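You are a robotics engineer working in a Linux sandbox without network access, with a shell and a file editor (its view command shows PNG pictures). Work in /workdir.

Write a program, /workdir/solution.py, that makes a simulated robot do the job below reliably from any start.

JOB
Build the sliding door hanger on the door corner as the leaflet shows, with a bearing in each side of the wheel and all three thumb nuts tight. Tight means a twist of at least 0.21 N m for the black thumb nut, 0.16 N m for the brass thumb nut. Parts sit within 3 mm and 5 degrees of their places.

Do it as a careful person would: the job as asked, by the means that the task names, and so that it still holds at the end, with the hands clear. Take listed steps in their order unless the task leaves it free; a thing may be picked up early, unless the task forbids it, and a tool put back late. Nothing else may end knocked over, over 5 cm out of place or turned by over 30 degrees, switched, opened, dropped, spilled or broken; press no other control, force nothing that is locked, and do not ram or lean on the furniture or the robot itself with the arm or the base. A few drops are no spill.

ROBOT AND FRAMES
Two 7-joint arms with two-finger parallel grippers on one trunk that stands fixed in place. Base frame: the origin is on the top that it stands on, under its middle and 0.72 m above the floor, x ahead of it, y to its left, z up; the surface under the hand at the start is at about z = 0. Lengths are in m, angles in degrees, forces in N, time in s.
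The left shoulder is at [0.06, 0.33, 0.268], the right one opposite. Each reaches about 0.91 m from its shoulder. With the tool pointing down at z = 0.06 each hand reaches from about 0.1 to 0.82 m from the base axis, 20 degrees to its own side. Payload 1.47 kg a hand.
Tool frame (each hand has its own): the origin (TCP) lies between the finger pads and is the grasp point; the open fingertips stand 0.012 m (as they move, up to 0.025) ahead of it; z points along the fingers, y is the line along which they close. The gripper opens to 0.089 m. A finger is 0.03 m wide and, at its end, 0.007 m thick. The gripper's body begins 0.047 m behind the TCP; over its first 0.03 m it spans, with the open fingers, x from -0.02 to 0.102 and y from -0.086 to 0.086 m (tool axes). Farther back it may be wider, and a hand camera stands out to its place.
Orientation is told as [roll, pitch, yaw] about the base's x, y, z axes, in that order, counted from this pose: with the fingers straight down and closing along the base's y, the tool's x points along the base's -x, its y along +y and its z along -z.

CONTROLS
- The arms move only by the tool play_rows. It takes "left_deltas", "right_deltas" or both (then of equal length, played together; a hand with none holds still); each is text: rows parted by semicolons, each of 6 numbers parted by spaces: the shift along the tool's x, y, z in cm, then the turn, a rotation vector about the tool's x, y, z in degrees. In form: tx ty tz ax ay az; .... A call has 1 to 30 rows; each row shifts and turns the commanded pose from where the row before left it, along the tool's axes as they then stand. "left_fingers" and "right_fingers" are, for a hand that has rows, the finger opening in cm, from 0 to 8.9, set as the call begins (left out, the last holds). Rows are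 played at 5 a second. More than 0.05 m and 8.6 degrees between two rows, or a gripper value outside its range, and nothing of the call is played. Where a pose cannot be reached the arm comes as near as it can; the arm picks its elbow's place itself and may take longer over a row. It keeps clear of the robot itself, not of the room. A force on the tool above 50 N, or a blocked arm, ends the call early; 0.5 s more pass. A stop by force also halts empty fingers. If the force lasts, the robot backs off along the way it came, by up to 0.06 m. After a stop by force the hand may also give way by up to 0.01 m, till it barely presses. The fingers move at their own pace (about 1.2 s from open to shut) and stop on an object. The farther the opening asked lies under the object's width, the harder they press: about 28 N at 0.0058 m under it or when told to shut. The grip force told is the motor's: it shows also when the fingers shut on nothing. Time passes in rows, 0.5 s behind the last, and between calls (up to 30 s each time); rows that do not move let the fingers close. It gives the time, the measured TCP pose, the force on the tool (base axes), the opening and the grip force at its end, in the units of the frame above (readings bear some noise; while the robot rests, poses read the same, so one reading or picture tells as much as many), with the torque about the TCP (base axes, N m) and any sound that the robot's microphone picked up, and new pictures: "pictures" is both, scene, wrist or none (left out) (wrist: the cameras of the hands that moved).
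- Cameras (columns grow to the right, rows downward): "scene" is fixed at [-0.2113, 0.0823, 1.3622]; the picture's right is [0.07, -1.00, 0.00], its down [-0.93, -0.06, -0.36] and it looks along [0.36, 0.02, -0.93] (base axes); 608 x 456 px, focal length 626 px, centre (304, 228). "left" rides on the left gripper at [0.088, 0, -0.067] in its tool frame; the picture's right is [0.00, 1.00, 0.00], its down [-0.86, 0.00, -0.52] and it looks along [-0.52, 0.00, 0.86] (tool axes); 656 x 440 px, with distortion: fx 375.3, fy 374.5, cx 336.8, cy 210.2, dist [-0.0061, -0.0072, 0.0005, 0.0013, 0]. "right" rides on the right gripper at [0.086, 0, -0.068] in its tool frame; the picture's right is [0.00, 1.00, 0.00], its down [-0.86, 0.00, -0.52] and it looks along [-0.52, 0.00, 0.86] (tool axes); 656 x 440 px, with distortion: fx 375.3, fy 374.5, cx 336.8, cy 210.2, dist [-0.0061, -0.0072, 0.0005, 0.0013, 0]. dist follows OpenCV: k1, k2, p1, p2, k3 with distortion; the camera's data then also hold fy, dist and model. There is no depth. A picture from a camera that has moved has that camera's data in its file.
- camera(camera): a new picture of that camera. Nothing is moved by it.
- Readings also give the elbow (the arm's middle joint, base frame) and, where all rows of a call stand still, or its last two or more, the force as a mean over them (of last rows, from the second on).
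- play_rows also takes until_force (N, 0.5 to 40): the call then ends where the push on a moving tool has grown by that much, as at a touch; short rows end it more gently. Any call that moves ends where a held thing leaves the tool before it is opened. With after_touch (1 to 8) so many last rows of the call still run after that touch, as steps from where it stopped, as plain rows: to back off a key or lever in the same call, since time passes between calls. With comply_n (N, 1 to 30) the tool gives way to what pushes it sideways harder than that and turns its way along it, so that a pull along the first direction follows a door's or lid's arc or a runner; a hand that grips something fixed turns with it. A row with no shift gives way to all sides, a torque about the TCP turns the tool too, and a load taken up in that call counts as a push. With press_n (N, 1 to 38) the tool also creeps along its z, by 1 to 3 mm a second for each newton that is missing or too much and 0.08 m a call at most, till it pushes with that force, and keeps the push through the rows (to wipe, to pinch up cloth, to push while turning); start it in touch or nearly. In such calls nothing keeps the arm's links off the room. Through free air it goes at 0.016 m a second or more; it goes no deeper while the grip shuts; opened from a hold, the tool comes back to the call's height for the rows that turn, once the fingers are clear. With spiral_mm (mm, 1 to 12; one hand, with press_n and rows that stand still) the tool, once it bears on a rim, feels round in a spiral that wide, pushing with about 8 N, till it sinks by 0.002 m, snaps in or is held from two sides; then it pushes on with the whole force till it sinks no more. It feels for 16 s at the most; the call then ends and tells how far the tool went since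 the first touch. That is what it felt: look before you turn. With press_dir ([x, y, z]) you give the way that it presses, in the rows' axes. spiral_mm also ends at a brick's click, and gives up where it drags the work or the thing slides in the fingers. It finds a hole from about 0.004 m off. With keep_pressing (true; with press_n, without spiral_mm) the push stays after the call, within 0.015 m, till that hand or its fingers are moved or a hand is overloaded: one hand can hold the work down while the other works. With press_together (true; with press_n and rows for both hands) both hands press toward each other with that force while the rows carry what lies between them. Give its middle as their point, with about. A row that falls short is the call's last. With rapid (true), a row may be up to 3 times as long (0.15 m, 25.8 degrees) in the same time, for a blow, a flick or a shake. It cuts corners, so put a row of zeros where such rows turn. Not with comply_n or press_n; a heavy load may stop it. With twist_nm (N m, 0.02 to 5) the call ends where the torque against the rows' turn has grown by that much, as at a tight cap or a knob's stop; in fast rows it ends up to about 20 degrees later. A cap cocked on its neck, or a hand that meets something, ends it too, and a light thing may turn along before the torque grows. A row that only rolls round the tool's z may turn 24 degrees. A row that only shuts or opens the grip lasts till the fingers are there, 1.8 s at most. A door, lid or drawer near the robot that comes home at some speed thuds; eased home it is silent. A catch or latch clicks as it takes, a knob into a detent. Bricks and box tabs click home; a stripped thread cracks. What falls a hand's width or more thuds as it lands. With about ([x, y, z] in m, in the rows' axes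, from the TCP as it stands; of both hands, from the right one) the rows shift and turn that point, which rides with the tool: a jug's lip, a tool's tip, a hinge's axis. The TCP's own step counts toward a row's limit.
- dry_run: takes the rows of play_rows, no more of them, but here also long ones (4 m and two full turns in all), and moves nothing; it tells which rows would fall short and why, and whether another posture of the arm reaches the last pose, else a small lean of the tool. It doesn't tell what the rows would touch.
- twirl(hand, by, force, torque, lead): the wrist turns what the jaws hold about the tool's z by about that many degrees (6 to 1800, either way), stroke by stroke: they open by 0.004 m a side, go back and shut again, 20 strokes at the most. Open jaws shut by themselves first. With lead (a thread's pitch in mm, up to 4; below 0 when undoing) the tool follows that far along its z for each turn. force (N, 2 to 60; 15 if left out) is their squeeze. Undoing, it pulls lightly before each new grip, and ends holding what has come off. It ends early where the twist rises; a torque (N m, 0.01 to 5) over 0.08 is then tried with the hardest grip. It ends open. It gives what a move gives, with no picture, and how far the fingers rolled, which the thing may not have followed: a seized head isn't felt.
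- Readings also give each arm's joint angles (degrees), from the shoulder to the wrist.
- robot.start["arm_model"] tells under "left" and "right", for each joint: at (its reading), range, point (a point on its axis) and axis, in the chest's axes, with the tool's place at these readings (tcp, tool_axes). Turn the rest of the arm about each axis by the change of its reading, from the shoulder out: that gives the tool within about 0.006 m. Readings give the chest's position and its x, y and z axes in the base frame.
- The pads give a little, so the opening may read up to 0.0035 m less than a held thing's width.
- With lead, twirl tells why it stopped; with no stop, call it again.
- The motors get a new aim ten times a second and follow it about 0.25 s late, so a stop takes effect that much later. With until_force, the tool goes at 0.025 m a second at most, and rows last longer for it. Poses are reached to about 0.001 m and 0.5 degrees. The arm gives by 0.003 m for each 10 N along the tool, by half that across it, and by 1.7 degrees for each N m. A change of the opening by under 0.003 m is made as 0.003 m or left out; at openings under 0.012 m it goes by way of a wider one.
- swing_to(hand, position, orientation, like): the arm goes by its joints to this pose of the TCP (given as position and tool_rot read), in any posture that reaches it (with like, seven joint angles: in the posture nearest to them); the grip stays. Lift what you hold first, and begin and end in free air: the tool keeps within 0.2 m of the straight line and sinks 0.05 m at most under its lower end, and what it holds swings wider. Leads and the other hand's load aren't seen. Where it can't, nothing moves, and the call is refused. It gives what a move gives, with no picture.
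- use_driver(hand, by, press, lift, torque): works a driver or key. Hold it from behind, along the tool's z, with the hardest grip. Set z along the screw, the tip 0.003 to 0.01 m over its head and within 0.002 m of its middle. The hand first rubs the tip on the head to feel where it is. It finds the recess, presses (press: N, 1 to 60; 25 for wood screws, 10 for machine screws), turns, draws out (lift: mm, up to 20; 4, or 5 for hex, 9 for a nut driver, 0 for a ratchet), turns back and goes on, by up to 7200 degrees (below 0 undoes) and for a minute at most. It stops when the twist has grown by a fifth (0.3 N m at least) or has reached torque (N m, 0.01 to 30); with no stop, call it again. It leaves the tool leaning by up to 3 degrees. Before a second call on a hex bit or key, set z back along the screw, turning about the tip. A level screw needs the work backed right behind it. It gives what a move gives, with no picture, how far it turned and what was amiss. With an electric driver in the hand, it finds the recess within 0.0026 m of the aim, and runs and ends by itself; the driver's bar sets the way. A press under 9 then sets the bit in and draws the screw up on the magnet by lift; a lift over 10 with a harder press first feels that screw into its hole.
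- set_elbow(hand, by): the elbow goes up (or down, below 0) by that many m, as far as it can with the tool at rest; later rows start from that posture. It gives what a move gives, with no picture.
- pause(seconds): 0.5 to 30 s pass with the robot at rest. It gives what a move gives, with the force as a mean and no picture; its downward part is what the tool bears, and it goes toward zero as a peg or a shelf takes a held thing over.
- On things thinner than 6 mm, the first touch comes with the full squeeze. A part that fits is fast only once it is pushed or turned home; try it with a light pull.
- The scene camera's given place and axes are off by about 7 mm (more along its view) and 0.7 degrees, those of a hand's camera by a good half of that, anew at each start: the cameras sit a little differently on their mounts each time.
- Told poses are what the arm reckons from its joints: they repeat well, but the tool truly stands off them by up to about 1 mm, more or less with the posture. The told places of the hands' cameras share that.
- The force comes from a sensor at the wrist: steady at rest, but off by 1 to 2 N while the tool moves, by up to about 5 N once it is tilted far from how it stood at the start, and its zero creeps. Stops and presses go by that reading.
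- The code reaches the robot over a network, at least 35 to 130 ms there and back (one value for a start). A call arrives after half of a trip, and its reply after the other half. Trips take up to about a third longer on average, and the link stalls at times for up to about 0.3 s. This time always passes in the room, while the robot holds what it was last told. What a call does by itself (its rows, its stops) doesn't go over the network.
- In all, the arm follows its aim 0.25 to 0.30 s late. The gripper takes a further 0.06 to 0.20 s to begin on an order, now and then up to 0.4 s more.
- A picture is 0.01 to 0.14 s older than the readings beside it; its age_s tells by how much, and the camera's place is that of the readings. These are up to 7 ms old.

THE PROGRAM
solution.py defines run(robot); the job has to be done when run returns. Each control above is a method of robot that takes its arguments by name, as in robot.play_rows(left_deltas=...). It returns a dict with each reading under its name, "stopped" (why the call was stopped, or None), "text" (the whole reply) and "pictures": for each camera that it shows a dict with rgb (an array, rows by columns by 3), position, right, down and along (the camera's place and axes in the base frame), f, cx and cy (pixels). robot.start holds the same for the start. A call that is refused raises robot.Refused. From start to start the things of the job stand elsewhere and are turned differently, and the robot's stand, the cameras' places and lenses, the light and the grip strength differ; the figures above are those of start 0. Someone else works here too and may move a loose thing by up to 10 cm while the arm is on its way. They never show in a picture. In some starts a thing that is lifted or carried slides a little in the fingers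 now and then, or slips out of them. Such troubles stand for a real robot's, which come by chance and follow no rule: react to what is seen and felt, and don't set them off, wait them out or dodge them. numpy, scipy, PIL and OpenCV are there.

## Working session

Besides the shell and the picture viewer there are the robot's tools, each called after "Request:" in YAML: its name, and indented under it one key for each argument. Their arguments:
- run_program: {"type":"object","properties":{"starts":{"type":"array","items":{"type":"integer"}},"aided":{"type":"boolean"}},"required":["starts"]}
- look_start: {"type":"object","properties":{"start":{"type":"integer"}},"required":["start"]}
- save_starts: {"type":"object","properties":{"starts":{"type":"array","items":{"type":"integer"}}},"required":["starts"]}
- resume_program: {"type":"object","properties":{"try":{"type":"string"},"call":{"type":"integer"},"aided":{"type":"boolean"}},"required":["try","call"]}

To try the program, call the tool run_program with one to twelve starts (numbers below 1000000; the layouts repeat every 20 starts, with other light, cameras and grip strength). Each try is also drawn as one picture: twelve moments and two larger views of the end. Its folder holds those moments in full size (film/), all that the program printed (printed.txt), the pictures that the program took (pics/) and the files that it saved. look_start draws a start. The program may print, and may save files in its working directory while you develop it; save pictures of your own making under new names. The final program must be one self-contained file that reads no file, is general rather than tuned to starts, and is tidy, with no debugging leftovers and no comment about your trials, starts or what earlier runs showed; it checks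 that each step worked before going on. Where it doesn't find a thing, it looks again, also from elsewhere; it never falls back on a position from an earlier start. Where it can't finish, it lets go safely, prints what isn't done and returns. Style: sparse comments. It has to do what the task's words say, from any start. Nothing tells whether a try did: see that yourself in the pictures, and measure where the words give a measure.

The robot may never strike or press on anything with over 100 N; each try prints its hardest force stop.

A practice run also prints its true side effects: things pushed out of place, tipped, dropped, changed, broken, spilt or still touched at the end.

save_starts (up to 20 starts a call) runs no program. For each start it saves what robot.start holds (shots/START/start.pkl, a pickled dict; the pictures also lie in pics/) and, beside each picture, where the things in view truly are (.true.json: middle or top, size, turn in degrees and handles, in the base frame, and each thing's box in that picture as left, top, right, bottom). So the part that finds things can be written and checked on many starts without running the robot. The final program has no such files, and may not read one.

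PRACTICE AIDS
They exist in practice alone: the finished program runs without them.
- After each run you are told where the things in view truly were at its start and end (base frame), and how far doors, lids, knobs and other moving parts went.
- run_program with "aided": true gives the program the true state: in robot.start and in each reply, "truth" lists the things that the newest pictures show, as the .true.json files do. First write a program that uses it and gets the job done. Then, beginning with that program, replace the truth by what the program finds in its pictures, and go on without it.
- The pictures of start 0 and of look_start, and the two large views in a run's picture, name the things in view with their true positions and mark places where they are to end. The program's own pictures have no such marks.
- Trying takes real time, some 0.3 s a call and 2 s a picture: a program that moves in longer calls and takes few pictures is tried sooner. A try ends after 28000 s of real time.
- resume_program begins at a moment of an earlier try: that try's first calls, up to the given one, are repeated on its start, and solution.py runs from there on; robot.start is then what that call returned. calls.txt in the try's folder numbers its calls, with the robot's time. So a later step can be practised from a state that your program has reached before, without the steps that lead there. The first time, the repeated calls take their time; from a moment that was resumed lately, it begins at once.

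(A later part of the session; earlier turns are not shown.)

View /workdir/tmp/a.png

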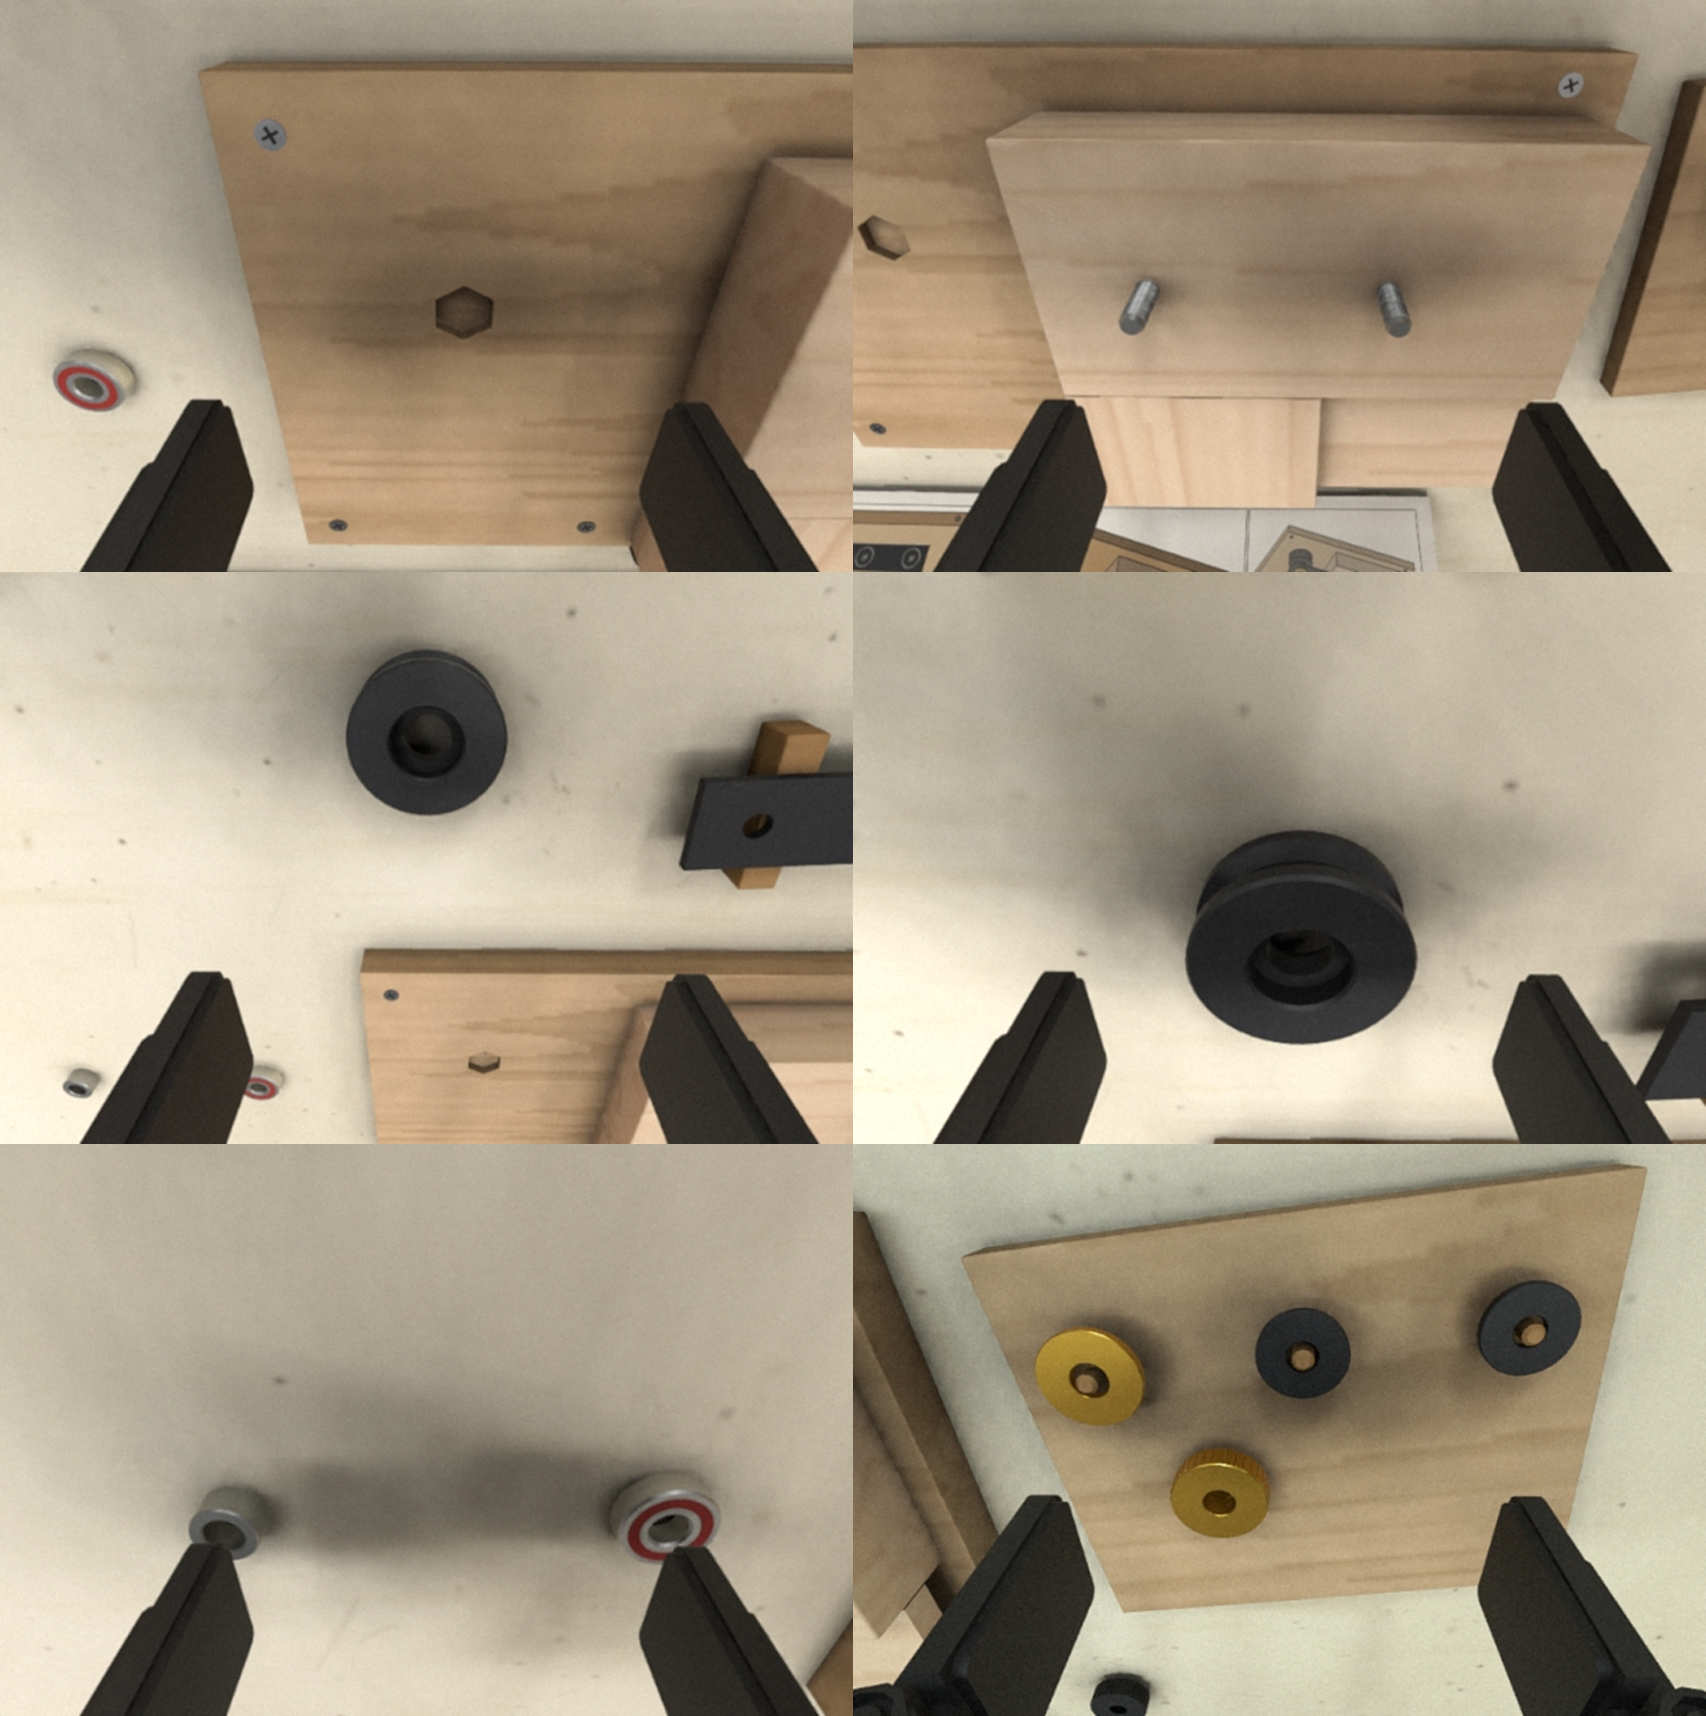

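View /workdir/runs/003_start0/film.png

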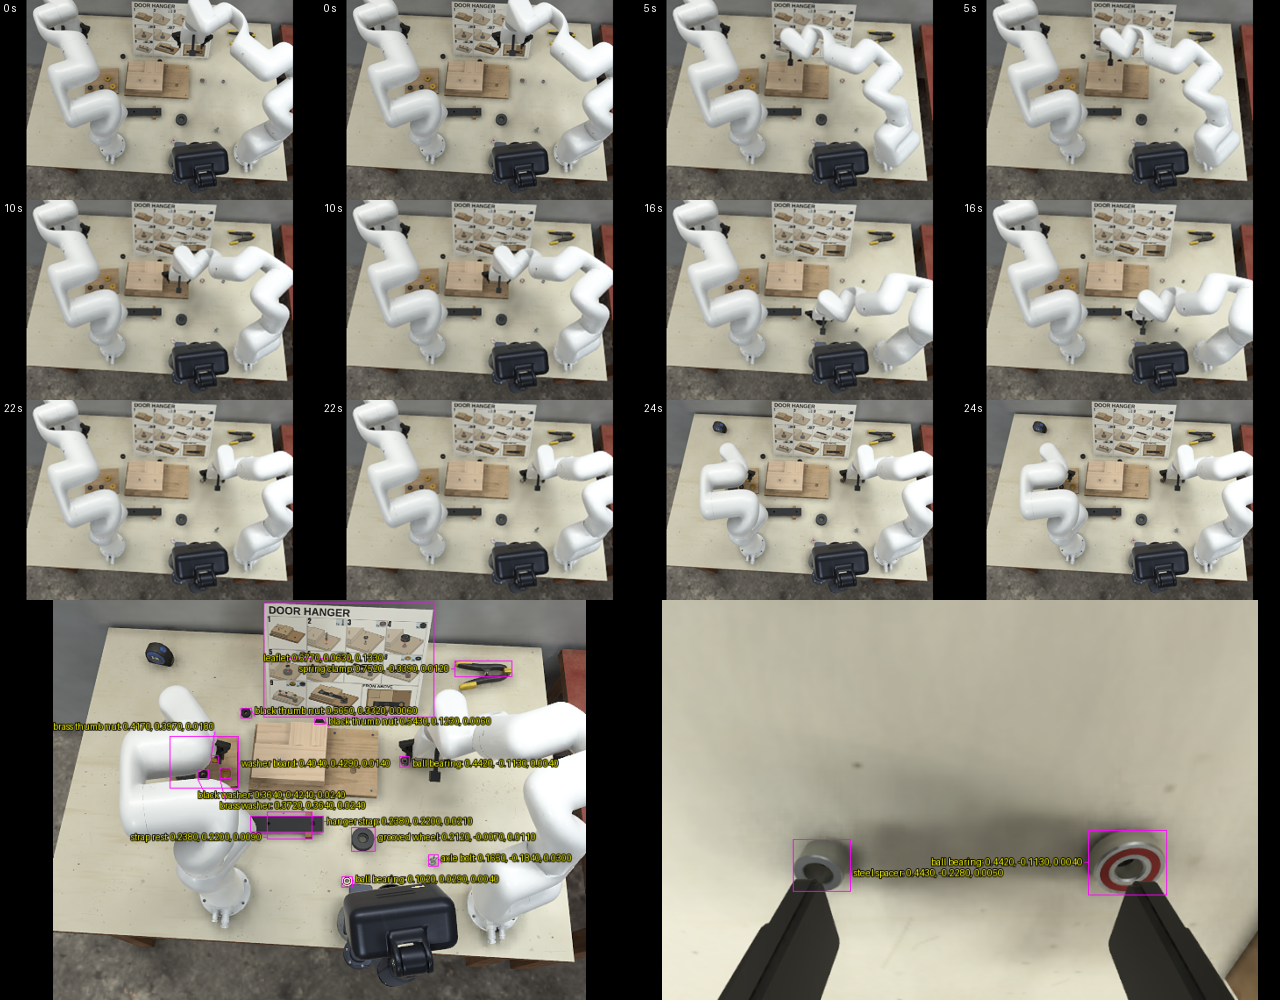

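```bash
cd /workdir; python3 -c "
import json,pickle,collections
S=collections.defaultdict(set)
for i in range(20):
    t=json.load(open(f'shots/{i}/pics/000_scene.true.json'))['things']
    for x in t:
        S[x['name']].add(tuple(x['size']))
        if x['tilt']>1: print(i,x)
    d=pickle.load(open(f'shots/{i}/start.pkl','rb'))
    p=d['pictures']
    print(i,d['left_joint angles'],d['right_joint angles'],[ (p[h]['f'],p[h]['cx'],p[h]['cy'],p[h]['rgb'].shape[:2]) for h in ('left','right')][0], p['left'].get('dist'), np.round(p['left']['position']-d['left_position'],4) if (np:=__import__('numpy')) else 0,p['left']['along'], d['left_opening'])
for k,v in S.items(): print(k,v)
"
cat > dev/base0.py <<'EOF'
import numpy as np, cv2, pickle
from scipy.spatial.transform import Rotation as Rot
R0=np.diag([-1.,1,-1])
def rmat(rpy): return Rot.from_euler('xyz',rpy,degrees=True).as_matrix()@R0
SH={'left':np.array([0.06,0.33]),'right':np.array([0.06,-0.33])}
def az(h,p): return np.degrees(np.arctan2(p[1]-SH[h][1],p[0]-SH[h][0]))
class B:
    def __init__(s,robot):
        s.r=robot; s.last=robot.start; s.n=0; s.cmd={}
        for h in ('left','right'): s.sync(h)
    def sync(s,h): s.cmd[h]=s.pose(h)
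    def pose(s,h): return np.array(s.last[h+'_position']),rmat(s.last[h+'_tool_rot'])
    def rows(s,h,poses):
        p0,Ra=s.cmd[h]; out=[]
        for p,R in poses:
            out.append(list(Ra.T@(p-p0)*100)+list(np.degrees(Rot.from_matrix(Ra.T@R).as_rotvec()))); p0,Ra=p,R
        return out
    def play(s,h,poses,f=None,**k):
        for i in range(0,len(poses),30):
            rows=s.rows(h,poses[i:i+30])
            a={h+'_deltas':';'.join(' '.join('%.4f'%v for v in r) for r in rows)}
            if f is not None: a[h+'_fingers']=f*100
            s.last=s.r.play_rows(**a,**k); s.cmd[h]=poses[i:i+30][-1]
            if s.last['stopped']: print('STOP',s.last['stopped']); s.sync(h); break
        return s.last
    def rep(s,h,tag=''):
        r=s.last
        print(tag,h,'cmd',np.round(s.cmd[h][0],4),'err mm',np.round((np.array(r[h+'_position'])-s.cmd[h][0])*1e3,1),r[h+'_tool_rot'],'j',r[h+'_joint angles'],'F',r[h+'_force'],'T',r[h+'_torque'],r[h+'_opening'],r[h+'_finger_force'],'t',r['clock'])
    def move(s,h,p,yaw=None,f=None,step=0.045,tilt=(0,0),quiet=False,**k):
        p0,Ra=s.cmd[h]; p=np.array(p,float)
        e0=Rot.from_matrix(Ra@R0).as_euler('xyz',degrees=True)
        if yaw is None: yaw=e0[2]
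        j7=s.last[h+'_joint angles'][6]
        rel0=(e0[2]-az(h,p0))%360; relj=180+j7 if h=='left' else 180-j7
        rel0+=360*round((relj-rel0)/360)
        rel1=(yaw-az(h,p))%360
        y0=rel0+az(h,p0); y1=rel1+az(h,p)
        if abs((yaw-e0[2]+180)%360-180)<1e-3 and np.linalg.norm(p-p0)<0.1: y1=y0
        n=int(max(1,np.ceil(np.linalg.norm(p-p0)/step),np.ceil((abs(y1-y0)+abs(tilt[0]-e0[0])+abs(tilt[1]-e0[1]))/8)))
        poses=[(p0+(p-p0)*t,rmat([e0[0]+(tilt[0]-e0[0])*t,e0[1]+(tilt[1]-e0[1])*t,y0+(y1-y0)*t])) for t in np.arange(1,n+1)/n]
        r=s.play(h,poses,f,**k)
        if not quiet: s.rep(h)
        return r
    def still(s,h,n=1,f=None,**k):
        r=s.play(h,[s.cmd[h]]*n,f,**k); s.rep(h,'still'); return r
    def snap(s,h,name):
        r=s.r.camera(camera=h)
        r=dict(r); r['state']={k:v for k,v in s.last.items() if k!='pictures'}
        pickle.dump(r,open(name+'.pkl','wb'))
        return r
EOF
cat dev/base0.py > solution.py; cat >> solution.py <<'EOF'
def run(robot):
    b=B(robot); h='right'
    k=0
    for p,yaw in [((0.40,0.02,0.14),0),((0.40,0.02,0.14),-60),((0.40,0.02,0.14),-120),((0.40,0.02,0.14),-180),((0.40,0.02,0.14),-240),((0.40,0.02,0.14),-290),
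                  ((0.40,0.10,0.22),-270),((0.40,0.10,0.22),-180),((0.40,0.10,0.22),-90),((0.43,0.12,0.22),0),((0.40,0.2,0.12),0),((0.40,0.2,0.12),-90),((0.40,0.2,0.12),-180),((0.40,0.2,0.12),-270),
                  ((0.40,0.02,0.10),-180),((0.40,0.02,0.06),-180),((0.40,0.02,0.06),0),((0.40,0.02,0.12),0)]:
        b.move(h,p,yaw); b.still(h,2); b.snap(h,'cal%02d'%k); k+=1
    b.move(h,(0.32,-0.15,0.12),-120)
    for f in (0.089,0.07,0.05,0.035,0.026,0.012,0.0):
        b.move(h,(0.32,-0.15,0.035),f=f); b.still(h,5); b.snap(h,'fing%02d'%(f*1000))
        r=b.move(h,(0.32,-0.15,0.005),step=0.001,until_force=3)
        print(r['text'] if f==0 else '')
        b.still(h,3)
    b.move(h,(0.32,-0.15,0.12))
    print(robot.dry_run(right_deltas='0 0 30 0 0 0'))
    print(robot.dry_run(right_deltas='0 0 -10 0 0 0; 60 0 0 0 0 0'))
EOF
```

```text
0 [-62.8, -14.2, 35.2, 107.4, 8.1, 84.3, 150.7] [28.5, 6.0, 9.9, 94.7, -1.1, 79.4, -141.4] (375.3, 336.8, 210.2, (440, 656)) [-0.0061 -0.0072  0.0005  0.0013  0.    ] [-0.0878  0.      0.0664] [ 0.5166  0.0011 -0.8562] 0.0887
1 [62.1, -44.9, -41.5, 132.6, -28.0, 84.8, -147.2] [26.5, -3.8, 4.2, 112.9, 0.3, 70.8, -149.4] (375.3, 336.8, 210.2, (440, 656)) [-0.0061 -0.0072  0.0005  0.0013  0.    ] [-0.0873  0.      0.0678] [ 5.178e-01 -5.000e-04 -8.555e-01] 0.0888
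2 {'name': 'black thumb nut', 'centre': [0.431, 0.517, 0.012], 'size': [0.028, 0.028, 0.012], 'yaw': 35.0, 'tilt': 44, 'foot_top_z': [-0.006, 0.029], 'box': [104, 311, 116, 323]}
2 [-87.0, -15.3, -1.5, 115.5, -0.4, 79.7, 91.6] [29.7, 10.6, 12.4, 92.4, -2.3, 77.1, -137.6] (375.3, 336.8, 210.2, (440, 656)) [-0.0061 -0.0072  0.0005  0.0013  0.    ] [-0.0869  0.0006  0.0675] [ 0.5163  0.0009 -0.8564] 0.0887
3 [79.5, -48.0, -47.1, 131.1, -33.1, 86.6, -133.9] [45.5, -15.1, -7.4, 115.9, -2.0, 79.1, -141.2] (375.3, 336.8, 210.2, (440, 656)) [-0.0061 -0.0072  0.0005  0.0013  0.    ] [-0.0862 -0.0002  0.0673] [ 0.5193  0.0014 -0.8546] 0.0887
4 [66.7, -40.4, -39.0, 129.0, -24.2, 85.0, -142.9] [37.6, -11.9, 1.0, 117.9, 0.3, 73.9, -141.4] (375.3, 336.8, 210.2, (440, 656)) [-0.0061 -0.0072  0.0005  0.0013  0.    ] [-0.0864  0.0006  0.0672] [ 5.177e-01 -6.000e-04 -8.556e-01] 0.0888
5 [61.4, -27.5, -24.1, 125.7, -11.0, 80.0, -138.2] [81.5, -31.0, -48.2, 121.7, -22.9, 80.8, -138.4] (375.3, 336.8, 210.2, (440, 656)) [-0.0061 -0.0072  0.0005  0.0013  0.    ] [-0.0858 -0.0004  0.0672] [ 5.158e-01  2.000e-04 -8.567e-01] 0.0888
6 [40.0, -13.1, -13.6, 118.3, -3.2, 74.4, -152.4] [60.4, -28.4, -22.5, 118.1, -10.5, 88.4, -139.2] (375.3, 336.8, 210.2, (440, 656)) [-0.0061 -0.0072  0.0005  0.0013  0.    ] [-0.0862  0.0001  0.0675] [ 0.5159  0.0016 -0.8567] 0.0888
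7 [72.1, -44.3, -38.6, 121.1, -26.0, 95.6, -140.3] [24.0, 5.4, 13.6, 86.6, -1.3, 87.9, -142.3] (375.3, 336.8, 210.2, (440, 656)) [-0.0061 -0.0072  0.0005  0.0013  0.    ] [-0.0862 -0.0008  0.0674] [ 0.5168  0.0015 -0.8562] 0.0887
8 [59.6, -32.7, -22.8, 124.3, -12.3, 86.3, -139.1] [44.4, -15.1, -6.6, 120.5, -1.7, 74.5, -141.6] (375.3, 336.8, 210.2, (440, 656)) [-0.0061 -0.0072  0.0005  0.0013  0.    ] [-0.0869 -0.0005  0.0674] [ 0.5192  0.0015 -0.8547] 0.0887
9 [48.3, -15.3, -10.2, 121.8, -2.8, 73.2, -140.7] [74.5, -42.9, -41.0, 122.6, -26.6, 92.2, -139.1] (375.3, 336.8, 210.2, (440, 656)) [-0.0061 -0.0072  0.0005  0.0013  0.    ] [-0.0863  0.0008  0.0671] [ 5.183e-01 -4.000e-04 -8.552e-01] 0.0887
10 [38.5, -19.3, -15.3, 121.9, -5.1, 76.8, -154.7] [78.3, -34.9, -44.9, 121.2, -23.9, 85.5, -139.0] (375.3, 336.8, 210.2, (440, 656)) [-0.0061 -0.0072  0.0005  0.0013  0.    ] [-0.0862  0.0003  0.0676] [ 0.5179  0.0013 -0.8555] 0.0888
11 [51.5, -35.9, -18.1, 125.5, -10.5, 89.1, -143.1] [59.7, -11.0, -30.5, 119.8, -6.0, 69.8, -148.3] (375.3, 336.8, 210.2, (440, 656)) [-0.0061 -0.0072  0.0005  0.0013  0.    ] [-0.0866 -0.0005  0.0676] [ 0.5177  0.0009 -0.8555] 0.0888
12 [63.4, -33.7, -25.7, 126.1, -14.1, 85.0, -137.2] [27.2, -1.2, 5.4, 110.6, 0.1, 70.6, -147.4] (375.3, 336.8, 210.2, (440, 656)) [-0.0061 -0.0072  0.0005  0.0013  0.    ] [-0.0866  0.0008  0.0672] [ 0.5207  0.0009 -0.8538] 0.0888
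13 [52.9, -23.1, -16.2, 117.0, -6.2, 85.4, -141.4] [82.6, -23.6, -49.4, 118.6, -18.1, 77.9, -140.3] (375.3, 336.8, 210.2, (440, 656)) [-0.0061 -0.0072  0.0005  0.0013  0.    ] [-0.0871 -0.0004  0.0677] [ 5.151e-01  4.000e-04 -8.572e-01] 0.0889
14 [84.1, -41.1, -69.5, 110.6, -38.1, 87.1, -157.2] [35.8, -9.4, 4.0, 107.5, 0.6, 81.9, -140.4] (375.3, 336.8, 210.2, (440, 656)) [-0.0061 -0.0072  0.0005  0.0013  0.    ] [-0.0865  0.0003  0.0677] [ 5.190e-01 -5.000e-04 -8.548e-01] 0.0887
15 [24.4, -2.4, 2.3, 111.1, 0.1, 71.3, -153.3] [62.5, -27.2, -24.9, 126.0, -11.2, 79.2, -137.8] (375.3, 336.8, 210.2, (440, 656)) [-0.0061 -0.0072  0.0005  0.0013  0.    ] [-0.087   0.0006  0.0674] [ 5.172e-01  5.000e-04 -8.559e-01] 0.0888
16 [61.4, -28.6, -23.5, 120.7, -11.0, 86.0, -138.5] [61.6, -34.6, -24.1, 123.2, -13.4, 89.1, -138.4] (375.3, 336.8, 210.2, (440, 656)) [-0.0061 -0.0072  0.0005  0.0013  0.    ] [-0.0865 -0.001   0.0673] [ 0.5162  0.0033 -0.8565] 0.0887
17 [48.4, -15.7, -10.2, 109.6, -2.7, 85.9, -141.0] [74.5, -41.9, -43.9, 128.6, -27.8, 84.8, -138.4] (375.3, 336.8, 210.2, (440, 656)) [-0.0061 -0.0072  0.0005  0.0013  0.    ] [-0.0873 -0.0005  0.0677] [ 0.5157  0.0015 -0.8569] 0.0889
18 [47.0, -13.9, -8.1, 115.2, -1.9, 78.5, -140.5] [62.9, -36.5, -25.2, 125.0, -14.7, 88.9, -137.6] (375.3, 336.8, 210.2, (440, 656)) [-0.0061 -0.0072  0.0005  0.0013  0.    ] [-0.0864 -0.0004  0.0676] [ 0.5166 -0.0017 -0.8563] 0.0888
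19 [73.3, -24.2, -44.2, 125.5, -17.4, 73.1, -143.0] [45.7, -15.2, -7.6, 115.1, -2.0, 79.9, -141.3] (375.3, 336.8, 210.2, (440, 656)) [-0.0061 -0.0072  0.0005  0.0013  0.    ] [-0.0863  0.      0.0672] [ 5.163e-01  5.000e-04 -8.564e-01] 0.0887
axle bolt {(0.017, 0.02, 0.061)}
ball bearing {(0.026, 0.026, 0.008)}
grooved wheel {(0.058, 0.058, 0.022)}
steel spacer {(0.018, 0.018, 0.01)}
hanger strap {(0.245, 0.04, 0.005)}
black washer {(0.026, 0.026, 0.003)}
brass washer {(0.03, 0.03, 0.003)}
black thumb nut {(0.028, 0.028, 0.012)}
brass thumb nut {(0.032, 0.032, 0.012)}
leaflet {(0.42, 0.193, 0.265)}
washer board {(0.18, 0.15, 0.028)}
tape measure {(0.072, 0.032, 0.067)}
strap rest {(0.186, 0.07, 0.018)}
```

Request:
run_program:
  starts: [0]
  aided: true

```text
start 0: the program ran to its end; ended at 121 s after 93 calls; force stops 0; side effects: none; picture: runs/004_start0/film.png
truly, at the start (base frame, m): axle bolt middle [0.165, -0.184, 0.03], turned -15.0 degrees; ball bearing middle [0.442, -0.113, 0.004], turned 141.0 degrees; ball bearing middle [0.102, 0.029, 0.004], turned 156.0 degrees; grooved wheel middle [0.212, -0.007, 0.011], turned -65.0 degrees; steel spacer middle [0.443, -0.228, 0.005], turned -43.0 degrees; hanger strap middle [0.238, 0.22, 0.021], turned -87.0 degrees; black washer middle [0.357, 0.483, 0.024], turned -83.0 degrees; black washer middle [0.364, 0.424, 0.024], turned -83.0 degrees; brass washer middle [0.372, 0.364, 0.024], turned -83.0 degrees; black thumb nut middle [0.565, 0.332, 0.006], turned -42.0 degrees; black thumb nut middle [0.543, 0.123, 0.006], turned 76.0 degrees; brass thumb nut middle [0.417, 0.397, 0.018], turned -73.0 degrees; leaflet middle [0.677, 0.063, 0.133], turned -90.0 degrees; washer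 board middle [0.404, 0.429, 0.014], turned -83.0 degrees; tape measure middle [0.73, 0.6, 0.033], turned -101.0 degrees
truly, at the end (base frame, m): axle bolt middle [0.165, -0.184, 0.03], turned -15.0 degrees; ball bearing middle [0.442, -0.113, 0.004], turned 141.0 degrees; ball bearing middle [0.102, 0.029, 0.004], turned 156.0 degrees; grooved wheel middle [0.212, -0.007, 0.011], turned -65.0 degrees; steel spacer middle [0.443, -0.228, 0.005], turned -43.0 degrees; hanger strap middle [0.238, 0.22, 0.021], turned -87.0 degrees; black washer middle [0.357, 0.483, 0.024], turned -83.0 degrees; black washer middle [0.364, 0.424, 0.024], turned -83.0 degrees; brass washer middle [0.372, 0.364, 0.024], turned -83.0 degrees; black thumb nut middle [0.565, 0.332, 0.006], turned -42.0 degrees; black thumb nut middle [0.543, 0.123, 0.006], turned 76.0 degrees; brass thumb nut middle [0.417, 0.397, 0.018], turned -73.0 degrees; washer board middle [0.404, 0.429, 0.014], turned -83.0 degrees; strap rest middle [0.238, 0.22, 0.009], turned -87.0 degrees; leaflet middle [0.677, 0.063, 0.133], turned -90.0 degrees; tape measure middle [0.73, 0.6, 0.033], turned -101.0 degrees
aches the last pose from here)', 'right hand would fall short': 'row 2 (row 2: the arm is stretched; short by 0.206 m and 0.0 degrees; no clear posture reaches the last pose from here)', 'truth': [{'name': 'axle bolt', 'centre': [0.165, -0.184, 0.03], 'size': [0.017, 0.02, 0.061], 'yaw': -15.0, 'tilt': 0, 'foot_top_z': [0.0, 0.061]}, {'name': 'ball bearing', 'centre': [0.442, -0.113, 0.004], 'size': [0.026, 0.026, 0.008], 'yaw': 141.0, 'tilt': 0, 'foot_top_z': [0.0, 0.008]}, {'name': 'ball bearing', 'centre': [0.102, 0.029, 0.004], 'size': [0.026, 0.026, 0.008], 'yaw': 156.0, 'tilt': 0, 'foot_top_z':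 [0.0, 0.008]}, {'name': 'grooved wheel', 'centre': [0.212, -0.007, 0.011], 'size': [0.058, 0.058, 0.022], 'yaw': -65.0, 'tilt': 0, 'foot_top_z': [0.0, 0.022]}, {'name': 'steel spacer', 'centre': [0.443, -0.228, 0.005], 'size': [0.018, 0.018, 0.01], 'yaw': -43.0, 'tilt': 0, 'foot_top_z': [0.0, 0.01]}, {'name': 'hanger strap', 'centre': [0.238, 0.22, 0.021], 'size': [0.245, 0.04, 0.005], 'yaw': -87.0, 'tilt': 0, 'foot_top_z': [0.018, 0.023]}, {'name': 'black washer', 'centre': [0.357, 0.483, 0.024], 'size': [0.026, 0.026, 0.003], 'yaw': -83.0, 'tilt': 0, 'foot_top_z': [0.022, 0.025]}, {'name': 'black washer', 'centre': [0.364, 0.424, 0.024], 'size': [0.026, 0.026, 0.003], 'yaw': -83.0, 'tilt': 0, 'foot_top_z': [0.022, 0.025]}, {'name': 'brass washer', 'centre': [0.372, 0.364, 0.024], 'size': [0.03, 0.03, 0.003], 'yaw': -83.0, 'tilt': 0, 'foot_top_z': [0.022, 0.025]}, {'name': 'black thumb nut', 'centre': [0.565, 0.332, 0.006], 'size': [0.028, 0.028, 0.012], 'yaw': -42.0, 'tilt': 0, 'foot_top_z': [0.0, 0.012]}, {'name': 'black thumb nut', 'centre': [0.543, 0.123, 0.006], 'size': [0.028, 0.028, 0.012], 'yaw': 76.0, 'tilt': 0, 'foot_top_z': [0.0, 0.012]}, {'name': 'brass thumb nut', 'centre': [0.417, 0.397, 0.018], 'size': [0.032, 0.032, 0.012], 'yaw': -73.0, 'tilt': 0, 'foot_top_z': [0.012, 0.024]}, {'name': 'washer board', 'centre': [0.404, 0.429, 0.014], 'size': [0.18, 0.15, 0.028], 'yaw': -83.0, 'tilt': 0, 'foot_top_z': [0.0, 0.028]}, {'name': 'strap rest', 'centre': [0.238, 0.22, 0.009], 'size': [0.186, 0.07, 0.018], 'yaw': -87.0, 'tilt': 0, 'foot_top_z': [0.0, 0.018]}, {'name': 'leaflet', 'centre': [0.677, 0.063, 0.133], 'size': [0.42, 0.193, 0.265], 'yaw': -90.0, 'tilt': 0, 'foot_top_z': [0.0, 0.265]}, {'name': 'tape measure', 'centre': [0.73, 0.6, 0.033], 'size': [0.072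, 0.032, 0.067], 'yaw': -101.0, 'tilt': 1, 'foot_top_z': [0.0, 0.067]}], 'pictures': {}}
```

```bash
cd /workdir; cut -c1-230 runs/004_start0/printed.txt | sed -n '1,14p;36,200p'
```

```text
 right cmd [0.4  0.02 0.14] err mm [-0.3  0.1  0.4] [0.0, 0.0, 0.1] j [32.4, 9.7, 14.0, 120.6, -3.1, 50.0, -131.9] F [0.0, 0.2, -0.3] T [-0.02, 0.0, -0.01] 0.0887 0.1 t 1.6
still right cmd [0.4  0.02 0.14] err mm [-0.3 -0.3  0.3] [0.0, 0.0, 0.0] j [32.3, 9.7, 14.0, 120.7, -3.1, 49.9, -132.0] F [0.0, -0.2, 0.3] T [0.03, 0.0, 0.0] 0.0887 0.1 t 2.6
 right cmd [0.4  0.02 0.14] err mm [-0.1 -0.3  0.1] [0.0, 0.0, -59.8] j [36.2, 9.6, 10.0, 120.7, -2.1, 49.9, -72.8] F [0.1, 0.1, -0.3] T [-0.03, 0.02, 0.01] 0.0887 0.1 t 4.9
still right cmd [0.4  0.02 0.14] err mm [ 0.  -0.3  0. ] [0.0, 0.0, -59.9] j [36.1, 9.6, 10.0, 120.7, -2.2, 49.9, -72.8] F [0.1, 0.0, -0.3] T [0.0, 0.02, 0.0] 0.0887 0.1 t 5.9
 right cmd [0.4  0.02 0.14] err mm [ 0.2 -0.6 -0.4] [-0.1, 0.0, -120.1] j [39.9, 9.6, 6.0, 120.7, -1.2, 49.9, -13.3] F [0.1, 0.2, 0.0] T [-0.04, 0.01, 0.0] 0.0887 0.1 t 8.2
still right cmd [0.4  0.02 0.14] err mm [ 0.2 -0.6 -0.4] [-0.1, 0.0, -119.9] j [39.9, 9.6, 6.0, 120.7, -1.2, 49.9, -13.5] F [-0.1, 0.0, -0.3] T [-0.01, -0.01, 0.0] 0.0887 0.1 t 9.2
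 right cmd [0.4  0.02 0.14] err mm [ 0.4 -0.7  0. ] [-0.1, 0.0, 179.8] j [43.7, 9.4, 2.1, 120.8, -0.3, 49.7, 46.1] F [-0.3, -0.1, -0.1] T [0.01, -0.05, 0.01] 0.0887 0.0 t 11.4
still right cmd [0.4  0.02 0.14] err mm [ 0.4 -0.7  0. ] [-0.1, 0.0, 179.9] j [43.7, 9.4, 2.1, 120.7, -0.3, 49.8, 46.0] F [0.3, -0.2, -0.2] T [0.01, 0.03, 0.0] 0.0887 0.0 t 12.4
 right cmd [0.4  0.02 0.14] err mm [-0.3 -0.3 -0.3] [-0.2, -0.1, 120.1] j [47.6, 9.4, -1.8, 120.9, 0.4, 49.6, 105.4] F [0.0, -0.1, 0.0] T [0.01, -0.01, 0.0] 0.0887 0.0 t 14.7
still right cmd [0.4  0.02 0.14] err mm [-0.3 -0.3 -0.3] [-0.2, -0.1, 120.3] j [47.5, 9.4, -1.8, 120.9, 0.4, 49.6, 105.3] F [-0.1, 0.1, 0.1] T [-0.02, -0.01, 0.0] 0.0887 0.0 t 15.7
 right cmd [0.4  0.02 0.14] err mm [-0.2 -0.3 -0.4] [-0.2, -0.1, 70.1] j [50.8, 9.4, -5.1, 120.9, 1.0, 49.5, 155.0] F [0.0, 0.1, 0.2] T [-0.01, -0.01, 0.01] 0.0887 0.0 t 17.7
still right cmd [0.4  0.02 0.14] err mm [-0.2 -0.3 -0.4] [-0.2, -0.1, 70.3] j [50.8, 9.4, -5.1, 120.9, 1.0, 49.5, 154.9] F [0.1, 0.1, 0.2] T [-0.02, 0.02, 0.0] 0.0887 0.0 t 18.8
 right cmd [0.4  0.1  0.22] err mm [-0.5  0.   0.2] [-0.1, 0.0, 89.8] j [56.7, 15.3, -5.6, 99.0, 1.5, 65.7, 140.9] F [0.1, -0.1, -0.3] T [0.02, 0.01, 0.0] 0.0887 0.1 t 20.0
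still right cmd [0.4  0.1  0.22] err mm [-0.6 -0.2  0.2] [-0.1, 0.0, 89.8] j [56.7, 15.3, -5.6, 99.0, 1.5, 65.7, 140.8] F [0.1, -0.2, -0.4] T [0.02, 0.02, 0.0] 0.0887 0.0 t 21.0
still right cmd [0.4  0.02 0.12] err mm [-0.2 -0.8 -0.2] [-0.1, 0.0, 0.1] j [32.8, 11.6, 13.5, 121.9, -3.8, 46.8, -131.5] F [-0.2, -0.4, 0.0] T [0.06, -0.03, 0.0] 0.0887 0.1 t 62.1
 right cmd [ 0.32 -0.15  0.12] err mm [ 0.5 -0.2  0. ] [0.0, 0.0, -120.1] j [23.5, -20.6, 11.5, 156.5, 5.8, 43.8, -29.8] F [0.3, 0.0, -0.2] T [-0.01, 0.04, 0.0] 0.0887 0.0 t 65.8
 right cmd [ 0.32  -0.15   0.035] err mm [ 0.2 -0.2 -0.5] [-0.1, -0.3, -120.0] j [21.8, -4.0, 13.3, 160.1, 2.1, 24.1, -26.9] F [0.0, -0.1, -0.2] T [0.0, 0.0, 0.0] 0.0887 0.0 t 66.8
still right cmd [ 0.32  -0.15   0.035] err mm [ 0.2 -0.2 -0.4] [0.0, -0.1, -119.9] j [21.9, -4.1, 13.3, 160.3, 2.1, 23.8, -26.9] F [0.2, -0.2, -0.1] T [0.03, 0.01, 0.0] 0.0887 0.1 t 68.4
STOP stopped in row 25 (right hand): the force on the tool changed by as much as was asked; the commanded pose now lies on the row's line, as far along as the tool got
 right cmd [ 0.3203 -0.1501  0.0123] err mm [0. 0. 0.] [0.0, -0.1, -119.9] j [21.3, 1.3, 13.1, 160.3, -1.1, 18.5, -24.6] F [0.0, -0.3, 0.2] T [0.05, 0.02, 0.01] 0.0887 0.3 t 74.1

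still right cmd [ 0.3203 -0.1501  0.0123] err mm [0. 0. 0.] [0.0, -0.1, -119.9] j [21.3, 1.3, 13.1, 160.3, -1.1, 18.5, -24.6] F [0.0, -0.3, 0.3] T [0.04, 0.02, 0.0] 0.0887 0.0 t 75.3
 right cmd [ 0.32  -0.15   0.035] err mm [0.  0.2 0. ] [0.0, -0.1, -119.9] j [21.7, -4.2, 13.6, 160.3, 2.3, 23.9, -27.0] F [0.0, -0.4, -0.2] T [0.06, -0.01, -0.01] 0.0699 0.1 t 76.7
still right cmd [ 0.32  -0.15   0.035] err mm [0.  0.1 0. ] [0.0, -0.1, -119.9] j [21.7, -4.2, 13.6, 160.3, 2.3, 23.9, -27.0] F [-0.1, 0.0, -0.1] T [0.0, -0.01, -0.01] 0.0699 0.0 t 78.3
STOP stopped in row 18 (right hand): the force on the tool changed by as much as was asked; the commanded pose now lies on the row's line, as far along as the tool got
 right cmd [ 0.3202 -0.15    0.0186] err mm [0. 0. 0.] [0.0, -0.1, -119.9] j [21.2, -0.3, 13.5, 160.3, 0.1, 20.0, -25.4] F [0.2, -0.5, 0.2] T [0.05, 0.02, 0.01] 0.0699 0.0 t 82.4

still right cmd [ 0.3202 -0.15    0.0186] err mm [0. 0. 0.] [0.0, -0.1, -119.9] j [21.2, -0.2, 13.5, 160.3, 0.1, 20.0, -25.4] F [0.0, -0.6, 0.4] T [0.08, 0.01, 0.0] 0.0699 0.0 t 83.6
 right cmd [ 0.32  -0.15   0.035] err mm [0.  0.1 0.4] [0.1, 0.1, -120.0] j [21.6, -4.4, 13.7, 160.5, 2.5, 23.6, -27.0] F [0.3, -0.3, 0.1] T [0.05, 0.03, -0.01] 0.0505 0.0 t 84.5
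still right cmd [ 0.32  -0.15   0.035] err mm [-0.3  0.3  0.2] [0.1, 0.1, -119.9] j [21.6, -4.4, 13.7, 160.5, 2.4, 23.5, -27.0] F [0.0, 0.0, -0.2] T [0.0, 0.01, -0.01] 0.0505 0.1 t 86.0
STOP stopped in row 14 (right hand): the force on the tool changed by as much as was asked; the commanded pose now lies on the row's line, as far along as the tool got
 right cmd [ 0.32   -0.1499  0.0228] err mm [0. 0. 0.] [0.1, 0.1, -119.9] j [21.2, -1.4, 13.7, 160.6, 0.8, 20.6, -25.9] F [0.2, -0.6, 0.5] T [0.06, 0.04, 0.0] 0.0505 0.2 t 89.5

still right cmd [ 0.32   -0.1499  0.0228] err mm [0. 0. 0.] [0.1, 0.1, -119.9] j [21.2, -1.4, 13.7, 160.6, 0.8, 20.6, -25.9] F [0.4, -0.4, 0.6] T [0.04, 0.05, -0.01] 0.0505 0.0 t 90.7
 right cmd [ 0.32  -0.15   0.035] err mm [-0.2 -0.1 -0.2] [0.1, 0.1, -119.9] j [21.5, -4.3, 13.7, 160.5, 2.4, 23.5, -27.1] F [-0.1, -0.5, -0.1] T [0.07, -0.02, 0.0] 0.0345 0.0 t 92.1
still right cmd [ 0.32  -0.15   0.035] err mm [-0.2 -0.1 -0.2] [0.1, 0.1, -119.9] j [21.5, -4.3, 13.7, 160.5, 2.4, 23.5, -27.1] F [0.0, -0.3, 0.0] T [0.04, -0.01, -0.01] 0.0345 0.0 t 93.7
STOP stopped in row 13 (right hand): the force on the tool changed by as much as was asked; the commanded pose now lies on the row's line, as far along as the tool got
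 right cmd [ 0.3203 -0.1499  0.0247] err mm [0. 0. 0.] [0.1, 0.1, -119.9] j [21.2, -1.8, 13.8, 160.5, 1.1, 21.2, -26.2] F [0.0, -0.4, 0.4] T [0.04, 0.03, 0.0] 0.0345 0.3 t 96.9

still right cmd [ 0.3203 -0.1499  0.0247] err mm [0.  0.  0.1] [0.1, 0.1, -119.9] j [21.2, -1.8, 13.8, 160.5, 1.1, 21.1, -26.1] F [-0.2, -0.1, 0.4] T [0.02, -0.02, -0.01] 0.0345 0.4 t 98.1
 right cmd [ 0.32  -0.15   0.035] err mm [-0.7 -0.2 -0.4] [-0.3, -0.1, -119.9] j [21.5, -4.2, 13.7, 160.3, 3.0, 24.0, -27.6] F [0.0, -0.3, -0.2] T [0.04, 0.0, 0.0] 0.0255 0.0 t 99.5
still right cmd [ 0.32  -0.15   0.035] err mm [-0.6 -0.2 -0.4] [-0.3, -0.1, -119.9] j [21.5, -4.2, 13.7, 160.3, 2.9, 24.0, -27.6] F [0.1, 0.0, 0.2] T [-0.01, 0.01, 0.0] 0.0255 0.0 t 101.1
STOP stopped in row 12 (right hand): the force on the tool changed by as much as was asked; the commanded pose now lies on the row's line, as far along as the tool got
 right cmd [ 0.3199 -0.1499  0.0251] err mm [0. 0. 0.] [-0.3, -0.1, -119.9] j [21.2, -1.8, 13.7, 160.3, 1.7, 21.7, -26.7] F [-0.2, -0.6, 0.6] T [0.06, 0.0, -0.01] 0.0255 0.0 t 104.1

still right cmd [ 0.3199 -0.1499  0.0251] err mm [0.  0.1 0. ] [-0.3, -0.1, -119.9] j [21.3, -1.8, 13.7, 160.3, 1.7, 21.8, -26.7] F [0.0, -0.4, 0.1] T [0.05, 0.01, -0.01] 0.0255 0.0 t 105.3
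 right cmd [ 0.32  -0.15   0.035] err mm [-0.5 -0.1  0.1] [0.2, 0.2, -119.9] j [21.5, -4.5, 13.8, 160.7, 2.5, 23.4, -27.1] F [0.0, -0.3, 0.0] T [0.04, 0.0, 0.0] 0.0116 0.1 t 106.2
still right cmd [ 0.32  -0.15   0.035] err mm [-0.3 -0.1  0.1] [0.1, 0.2, -119.9] j [21.5, -4.4, 13.8, 160.6, 2.5, 23.4, -27.1] F [-0.2, -0.5, -0.1] T [0.08, -0.03, 0.0] 0.0116 0.1 t 107.8
STOP stopped in row 12 (right hand): the force on the tool changed by as much as was asked; the commanded pose now lies on the row's line, as far along as the tool got
 right cmd [ 0.3195 -0.151   0.0252] err mm [0. 0. 0.] [0.1, 0.1, -119.9] j [21.1, -2.1, 13.8, 160.7, 1.3, 21.1, -26.3] F [0.1, -0.4, 0.5] T [0.05, 0.06, 0.01] 0.0116 0.2 t 110.8

still right cmd [ 0.3195 -0.151   0.0252] err mm [0.2 0.1 0. ] [0.1, 0.2, -119.9] j [21.1, -2.1, 13.8, 160.7, 1.3, 21.1, -26.3] F [0.1, -0.1, 0.2] T [0.01, 0.02, 0.01] 0.0116 0.1 t 112.0
 right cmd [ 0.32  -0.15   0.035] err mm [0.  0.4 0. ] [0.1, 0.2, -119.9] j [21.5, -4.3, 13.9, 160.5, 2.5, 23.5, -27.0] F [0.1, -0.6, 0.0] T [0.08, 0.01, 0.0] 0.0 22.6 t 113.3
still right cmd [ 0.32  -0.15   0.035] err mm [0.  0.4 0. ] [0.1, 0.2, -119.9] j [21.5, -4.3, 13.9, 160.5, 2.5, 23.5, -27.0] F [0.1, -0.4, 0.0] T [0.05, 0.01, 0.0] 0.0 22.0 t 115.0
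STOP stopped in row 13 (right hand): the force on the tool changed by as much as was asked; the commanded pose now lies on the row's line, as far along as the tool got
 right cmd [ 0.3204 -0.1493  0.0242] err mm [0. 0. 0.] [0.1, 0.1, -119.9] j [21.1, -1.6, 13.9, 160.4, 1.0, 21.0, -25.9] F [-0.1, -0.7, 0.2] T [0.06, 0.02, -0.01] 0.0 22.5 t 118.1
clock: 118.1
left_position: [0.4488, 0.4872, 0.3583]
left_tool_rot: [0.0, 0.0, 0.0]
left_force: [-0.1, -0.1, 0.0]
left_torque: [0.01, -0.01, 0.0]
left_opening: 0.0887
left_finger_force: 0.0
left_joint angles: [-62.7, -14.1, 35.1, 107.4, 8.1, 84.3, 150.7]
left_elbow: [0.0731, 0.2899, 0.563]
right_position: [0.3204, -0.1493, 0.0242]
right_tool_rot: [0.1, 0.1, -119.9]
right_force: [-0.1, -0.7, 0.2]
right_torque: [0.06, 0.02, -0.01]
right_opening: 0.0
right_finger_force: 22.5
right_joint angles: [21.1, -1.6, 13.9, 160.4, 1.0, 21.0, -25.9]
right_elbow: [0.0949, -0.3029, 0.562]
right joints allow a turn about the tool's z of: [200.0, -150.0]
chest position: [-0.0002, -0.0, 0.2679]
chest axes: [[1.0, 0.0, 0.0], [0.0, 1.0, 0.0], [0.0, 0.0, 1.0]]
stopped in row 13 (right hand): the force on the tool changed by as much as was asked; the commanded pose now lies on the row's line, as far along as the tool got
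still right cmd [ 0.3204 -0.1493  0.0242] err mm [0. 0. 0.] [0.1, 0.2, -119.9] j [21.1, -1.7, 13.9, 160.4, 1.0, 21.0, -26.0] F [-0.2, -0.6, 0.1] T [0.07, -0.01, 0.0] 0.0 22.8 t 119.3
 right cmd [ 0.32 -0.15  0.12] err mm [-0.9  0.2 -0.1] [-0.1, 0.1, -119.9] j [22.9, -20.9, 12.4, 156.7, 6.5, 43.8, -30.3] F [0.3, -0.3, -0.3] T [0.03, 0.05, 0.0] 0.0 23.3 t 120.5
{'stopped': None, 'text': 'every row is in reach', 'every row is in reach': '', 'truth': [{'name': 'axle bolt', 'centre': [0.165, -0.184, 0.03], 'size': [0.017, 0.02, 0.061], 'yaw': -15.0, 'tilt': 0, 'foot_top_z': [0.0, 0.061]}, {
{'stopped': None, 'text': 'right hand would fall short: row 2 (row 2: the arm is stretched; short by 0.206 m and 0.0 degrees; no clear posture reaches the last pose from here)', 'right hand would fall short': 'row 2 (row 2: the ar
```

```bash
cd /workdir; cat > dev/vis0.py <<'EOF'
import numpy as np, cv2, pickle, glob
from scipy.spatial.transform import Rotation as Rot
from scipy.optimize import least_squares
R0=np.diag([-1.,1,-1])
def rmat(rpy): return Rot.from_euler('xyz',rpy,degrees=True).as_matrix()@R0
class V:
    def __init__(s,fn,h='right'):
        r=pickle.load(open(fn,'rb')); p=r['pictures'][h]; s.p=p; s.rgb=p['rgb']; s.state=r['state']; s.truth=r.get('truth')
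        s.C0=np.array(p['position']); M=np.array([p['right'],p['down'],p['along']]).T
        u,_,vt=np.linalg.svd(M); s.R0=u@vt
        s.set(np.zeros(6))
    def set(s,e):
        s.C=s.C0+s.R0@e[:3]; s.R=s.R0@Rot.from_rotvec(e[3:6]).as_matrix()
    def proj(s,P):
        q=(np.asarray(P)-s.C)@s.R; x=q[...,0]/q[...,2]; y=q[...,1]/q[...,2]
        k1,k2,p1,p2,k3=s.p['dist']; r2=x*x+y*y; g=1+r2*(k1+r2*(k2+r2*k3))
        return np.stack([s.p['f']*(x*g+2*p1*x*y+p2*(r2+2*x*x))+s.p['cx'],s.p['fy']*(y*g+p1*(r2+2*y*y)+2*p2*x*y)+s.p['cy']],-1)
    def ray(s,uv):
        K=np.array([[s.p['f'],0,s.p['cx']],[0,s.p['fy'],s.p['cy']],[0,0,1]])
        n=cv2.undistortPoints(np.array(uv,float).reshape(-1,1,2),K,np.array(s.p['dist'])).reshape(-1,2)
        return np.c_[n,np.ones(len(n))]@s.R.T
    def onz(s,uv,z):
        d=s.ray(uv); return s.C+d*((z-s.C[2])/d[:,2:3])
    def rect(s,x0,x1,y0,y1,z,res):
        X,Y=np.meshgrid(np.arange(x1,x0,-res),np.arange(y1,y0,-res),indexing='ij')
        uv=s.proj(np.stack([X,Y,0*X+z],-1)).astype(np.float32)
        return cv2.remap(s.rgb,uv[...,0],uv[...,1],cv2.INTER_CUBIC)
EOF
python3 - <<'EOF'
import sys; sys.path.insert(0,'dev')
from vis0 import *
vs=[V('runs/004_start0/cal%02d.pkl'%i) for i in range(18)]
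for v in vs:
    Rt=rmat(v.state['right_tool_rot']); print(np.round(Rt.T@(v.C0-v.state['right_position']),4), np.round(Rot.from_matrix(Rt.T@v.R0).as_euler('xyz',degrees=True),2))
im=np.vstack([np.hstack([vs[i].rect(0.30,0.55,-0.08,0.34,0.018,0.0005) for i in p]) for p in ((9,7),(6,8))])
cv2.imwrite('tmp/a.png',im[...,::-1])
EOF
```

```text
[ 0.0868 -0.0002 -0.067 ] [-3.112e+01  7.000e-02  8.995e+01]
[ 0.0867 -0.0002 -0.0671] [-3.105e+01 -2.000e-02  8.996e+01]
[ 0.0865 -0.0004 -0.0672] [-3.112e+01 -6.000e-02  9.000e+01]
[ 0.0863 -0.0001 -0.067 ] [-31.23  -0.1   89.95]
[ 0.0861  0.0002 -0.0673] [-3.117e+01  6.000e-02  9.002e+01]
[ 0.0867  0.0004 -0.0671] [-31.22   0.1   90.01]
[ 0.0864  0.0003 -0.0672] [-3.119e+01  4.000e-02  8.997e+01]
[ 0.0863 -0.0001 -0.0673] [-3.119e+01 -6.000e-02  9.001e+01]
[ 0.0866 -0.0003 -0.0674] [-3.107e+01 -3.000e-02  9.001e+01]
[ 0.0871  0.0004 -0.0672] [-3.114e+01  3.000e-02  9.003e+01]
[ 0.0871 -0.0002 -0.0672] [-3.116e+01  5.000e-02  8.992e+01]
[ 0.0865 -0.0002 -0.0672] [-3.107e+01 -6.000e-02  8.999e+01]
[ 0.0861 -0.0004 -0.0672] [-3.117e+01 -2.000e-02  8.993e+01]
[ 0.0864  0.0005 -0.0672] [-3.122e+01  2.000e-02  9.001e+01]
[ 0.0862  0.0001 -0.067 ] [-3.124e+01 -5.000e-02  8.994e+01]
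[ 0.0861 -0.0002 -0.067 ] [-3.121e+01 -6.000e-02  8.994e+01]
[ 0.0872  0.0002 -0.0672] [-3.110e+01  6.000e-02  8.993e+01]
[ 0.0869  0.0004 -0.0671] [-3.115e+01  8.000e-02  9.001e+01]
```

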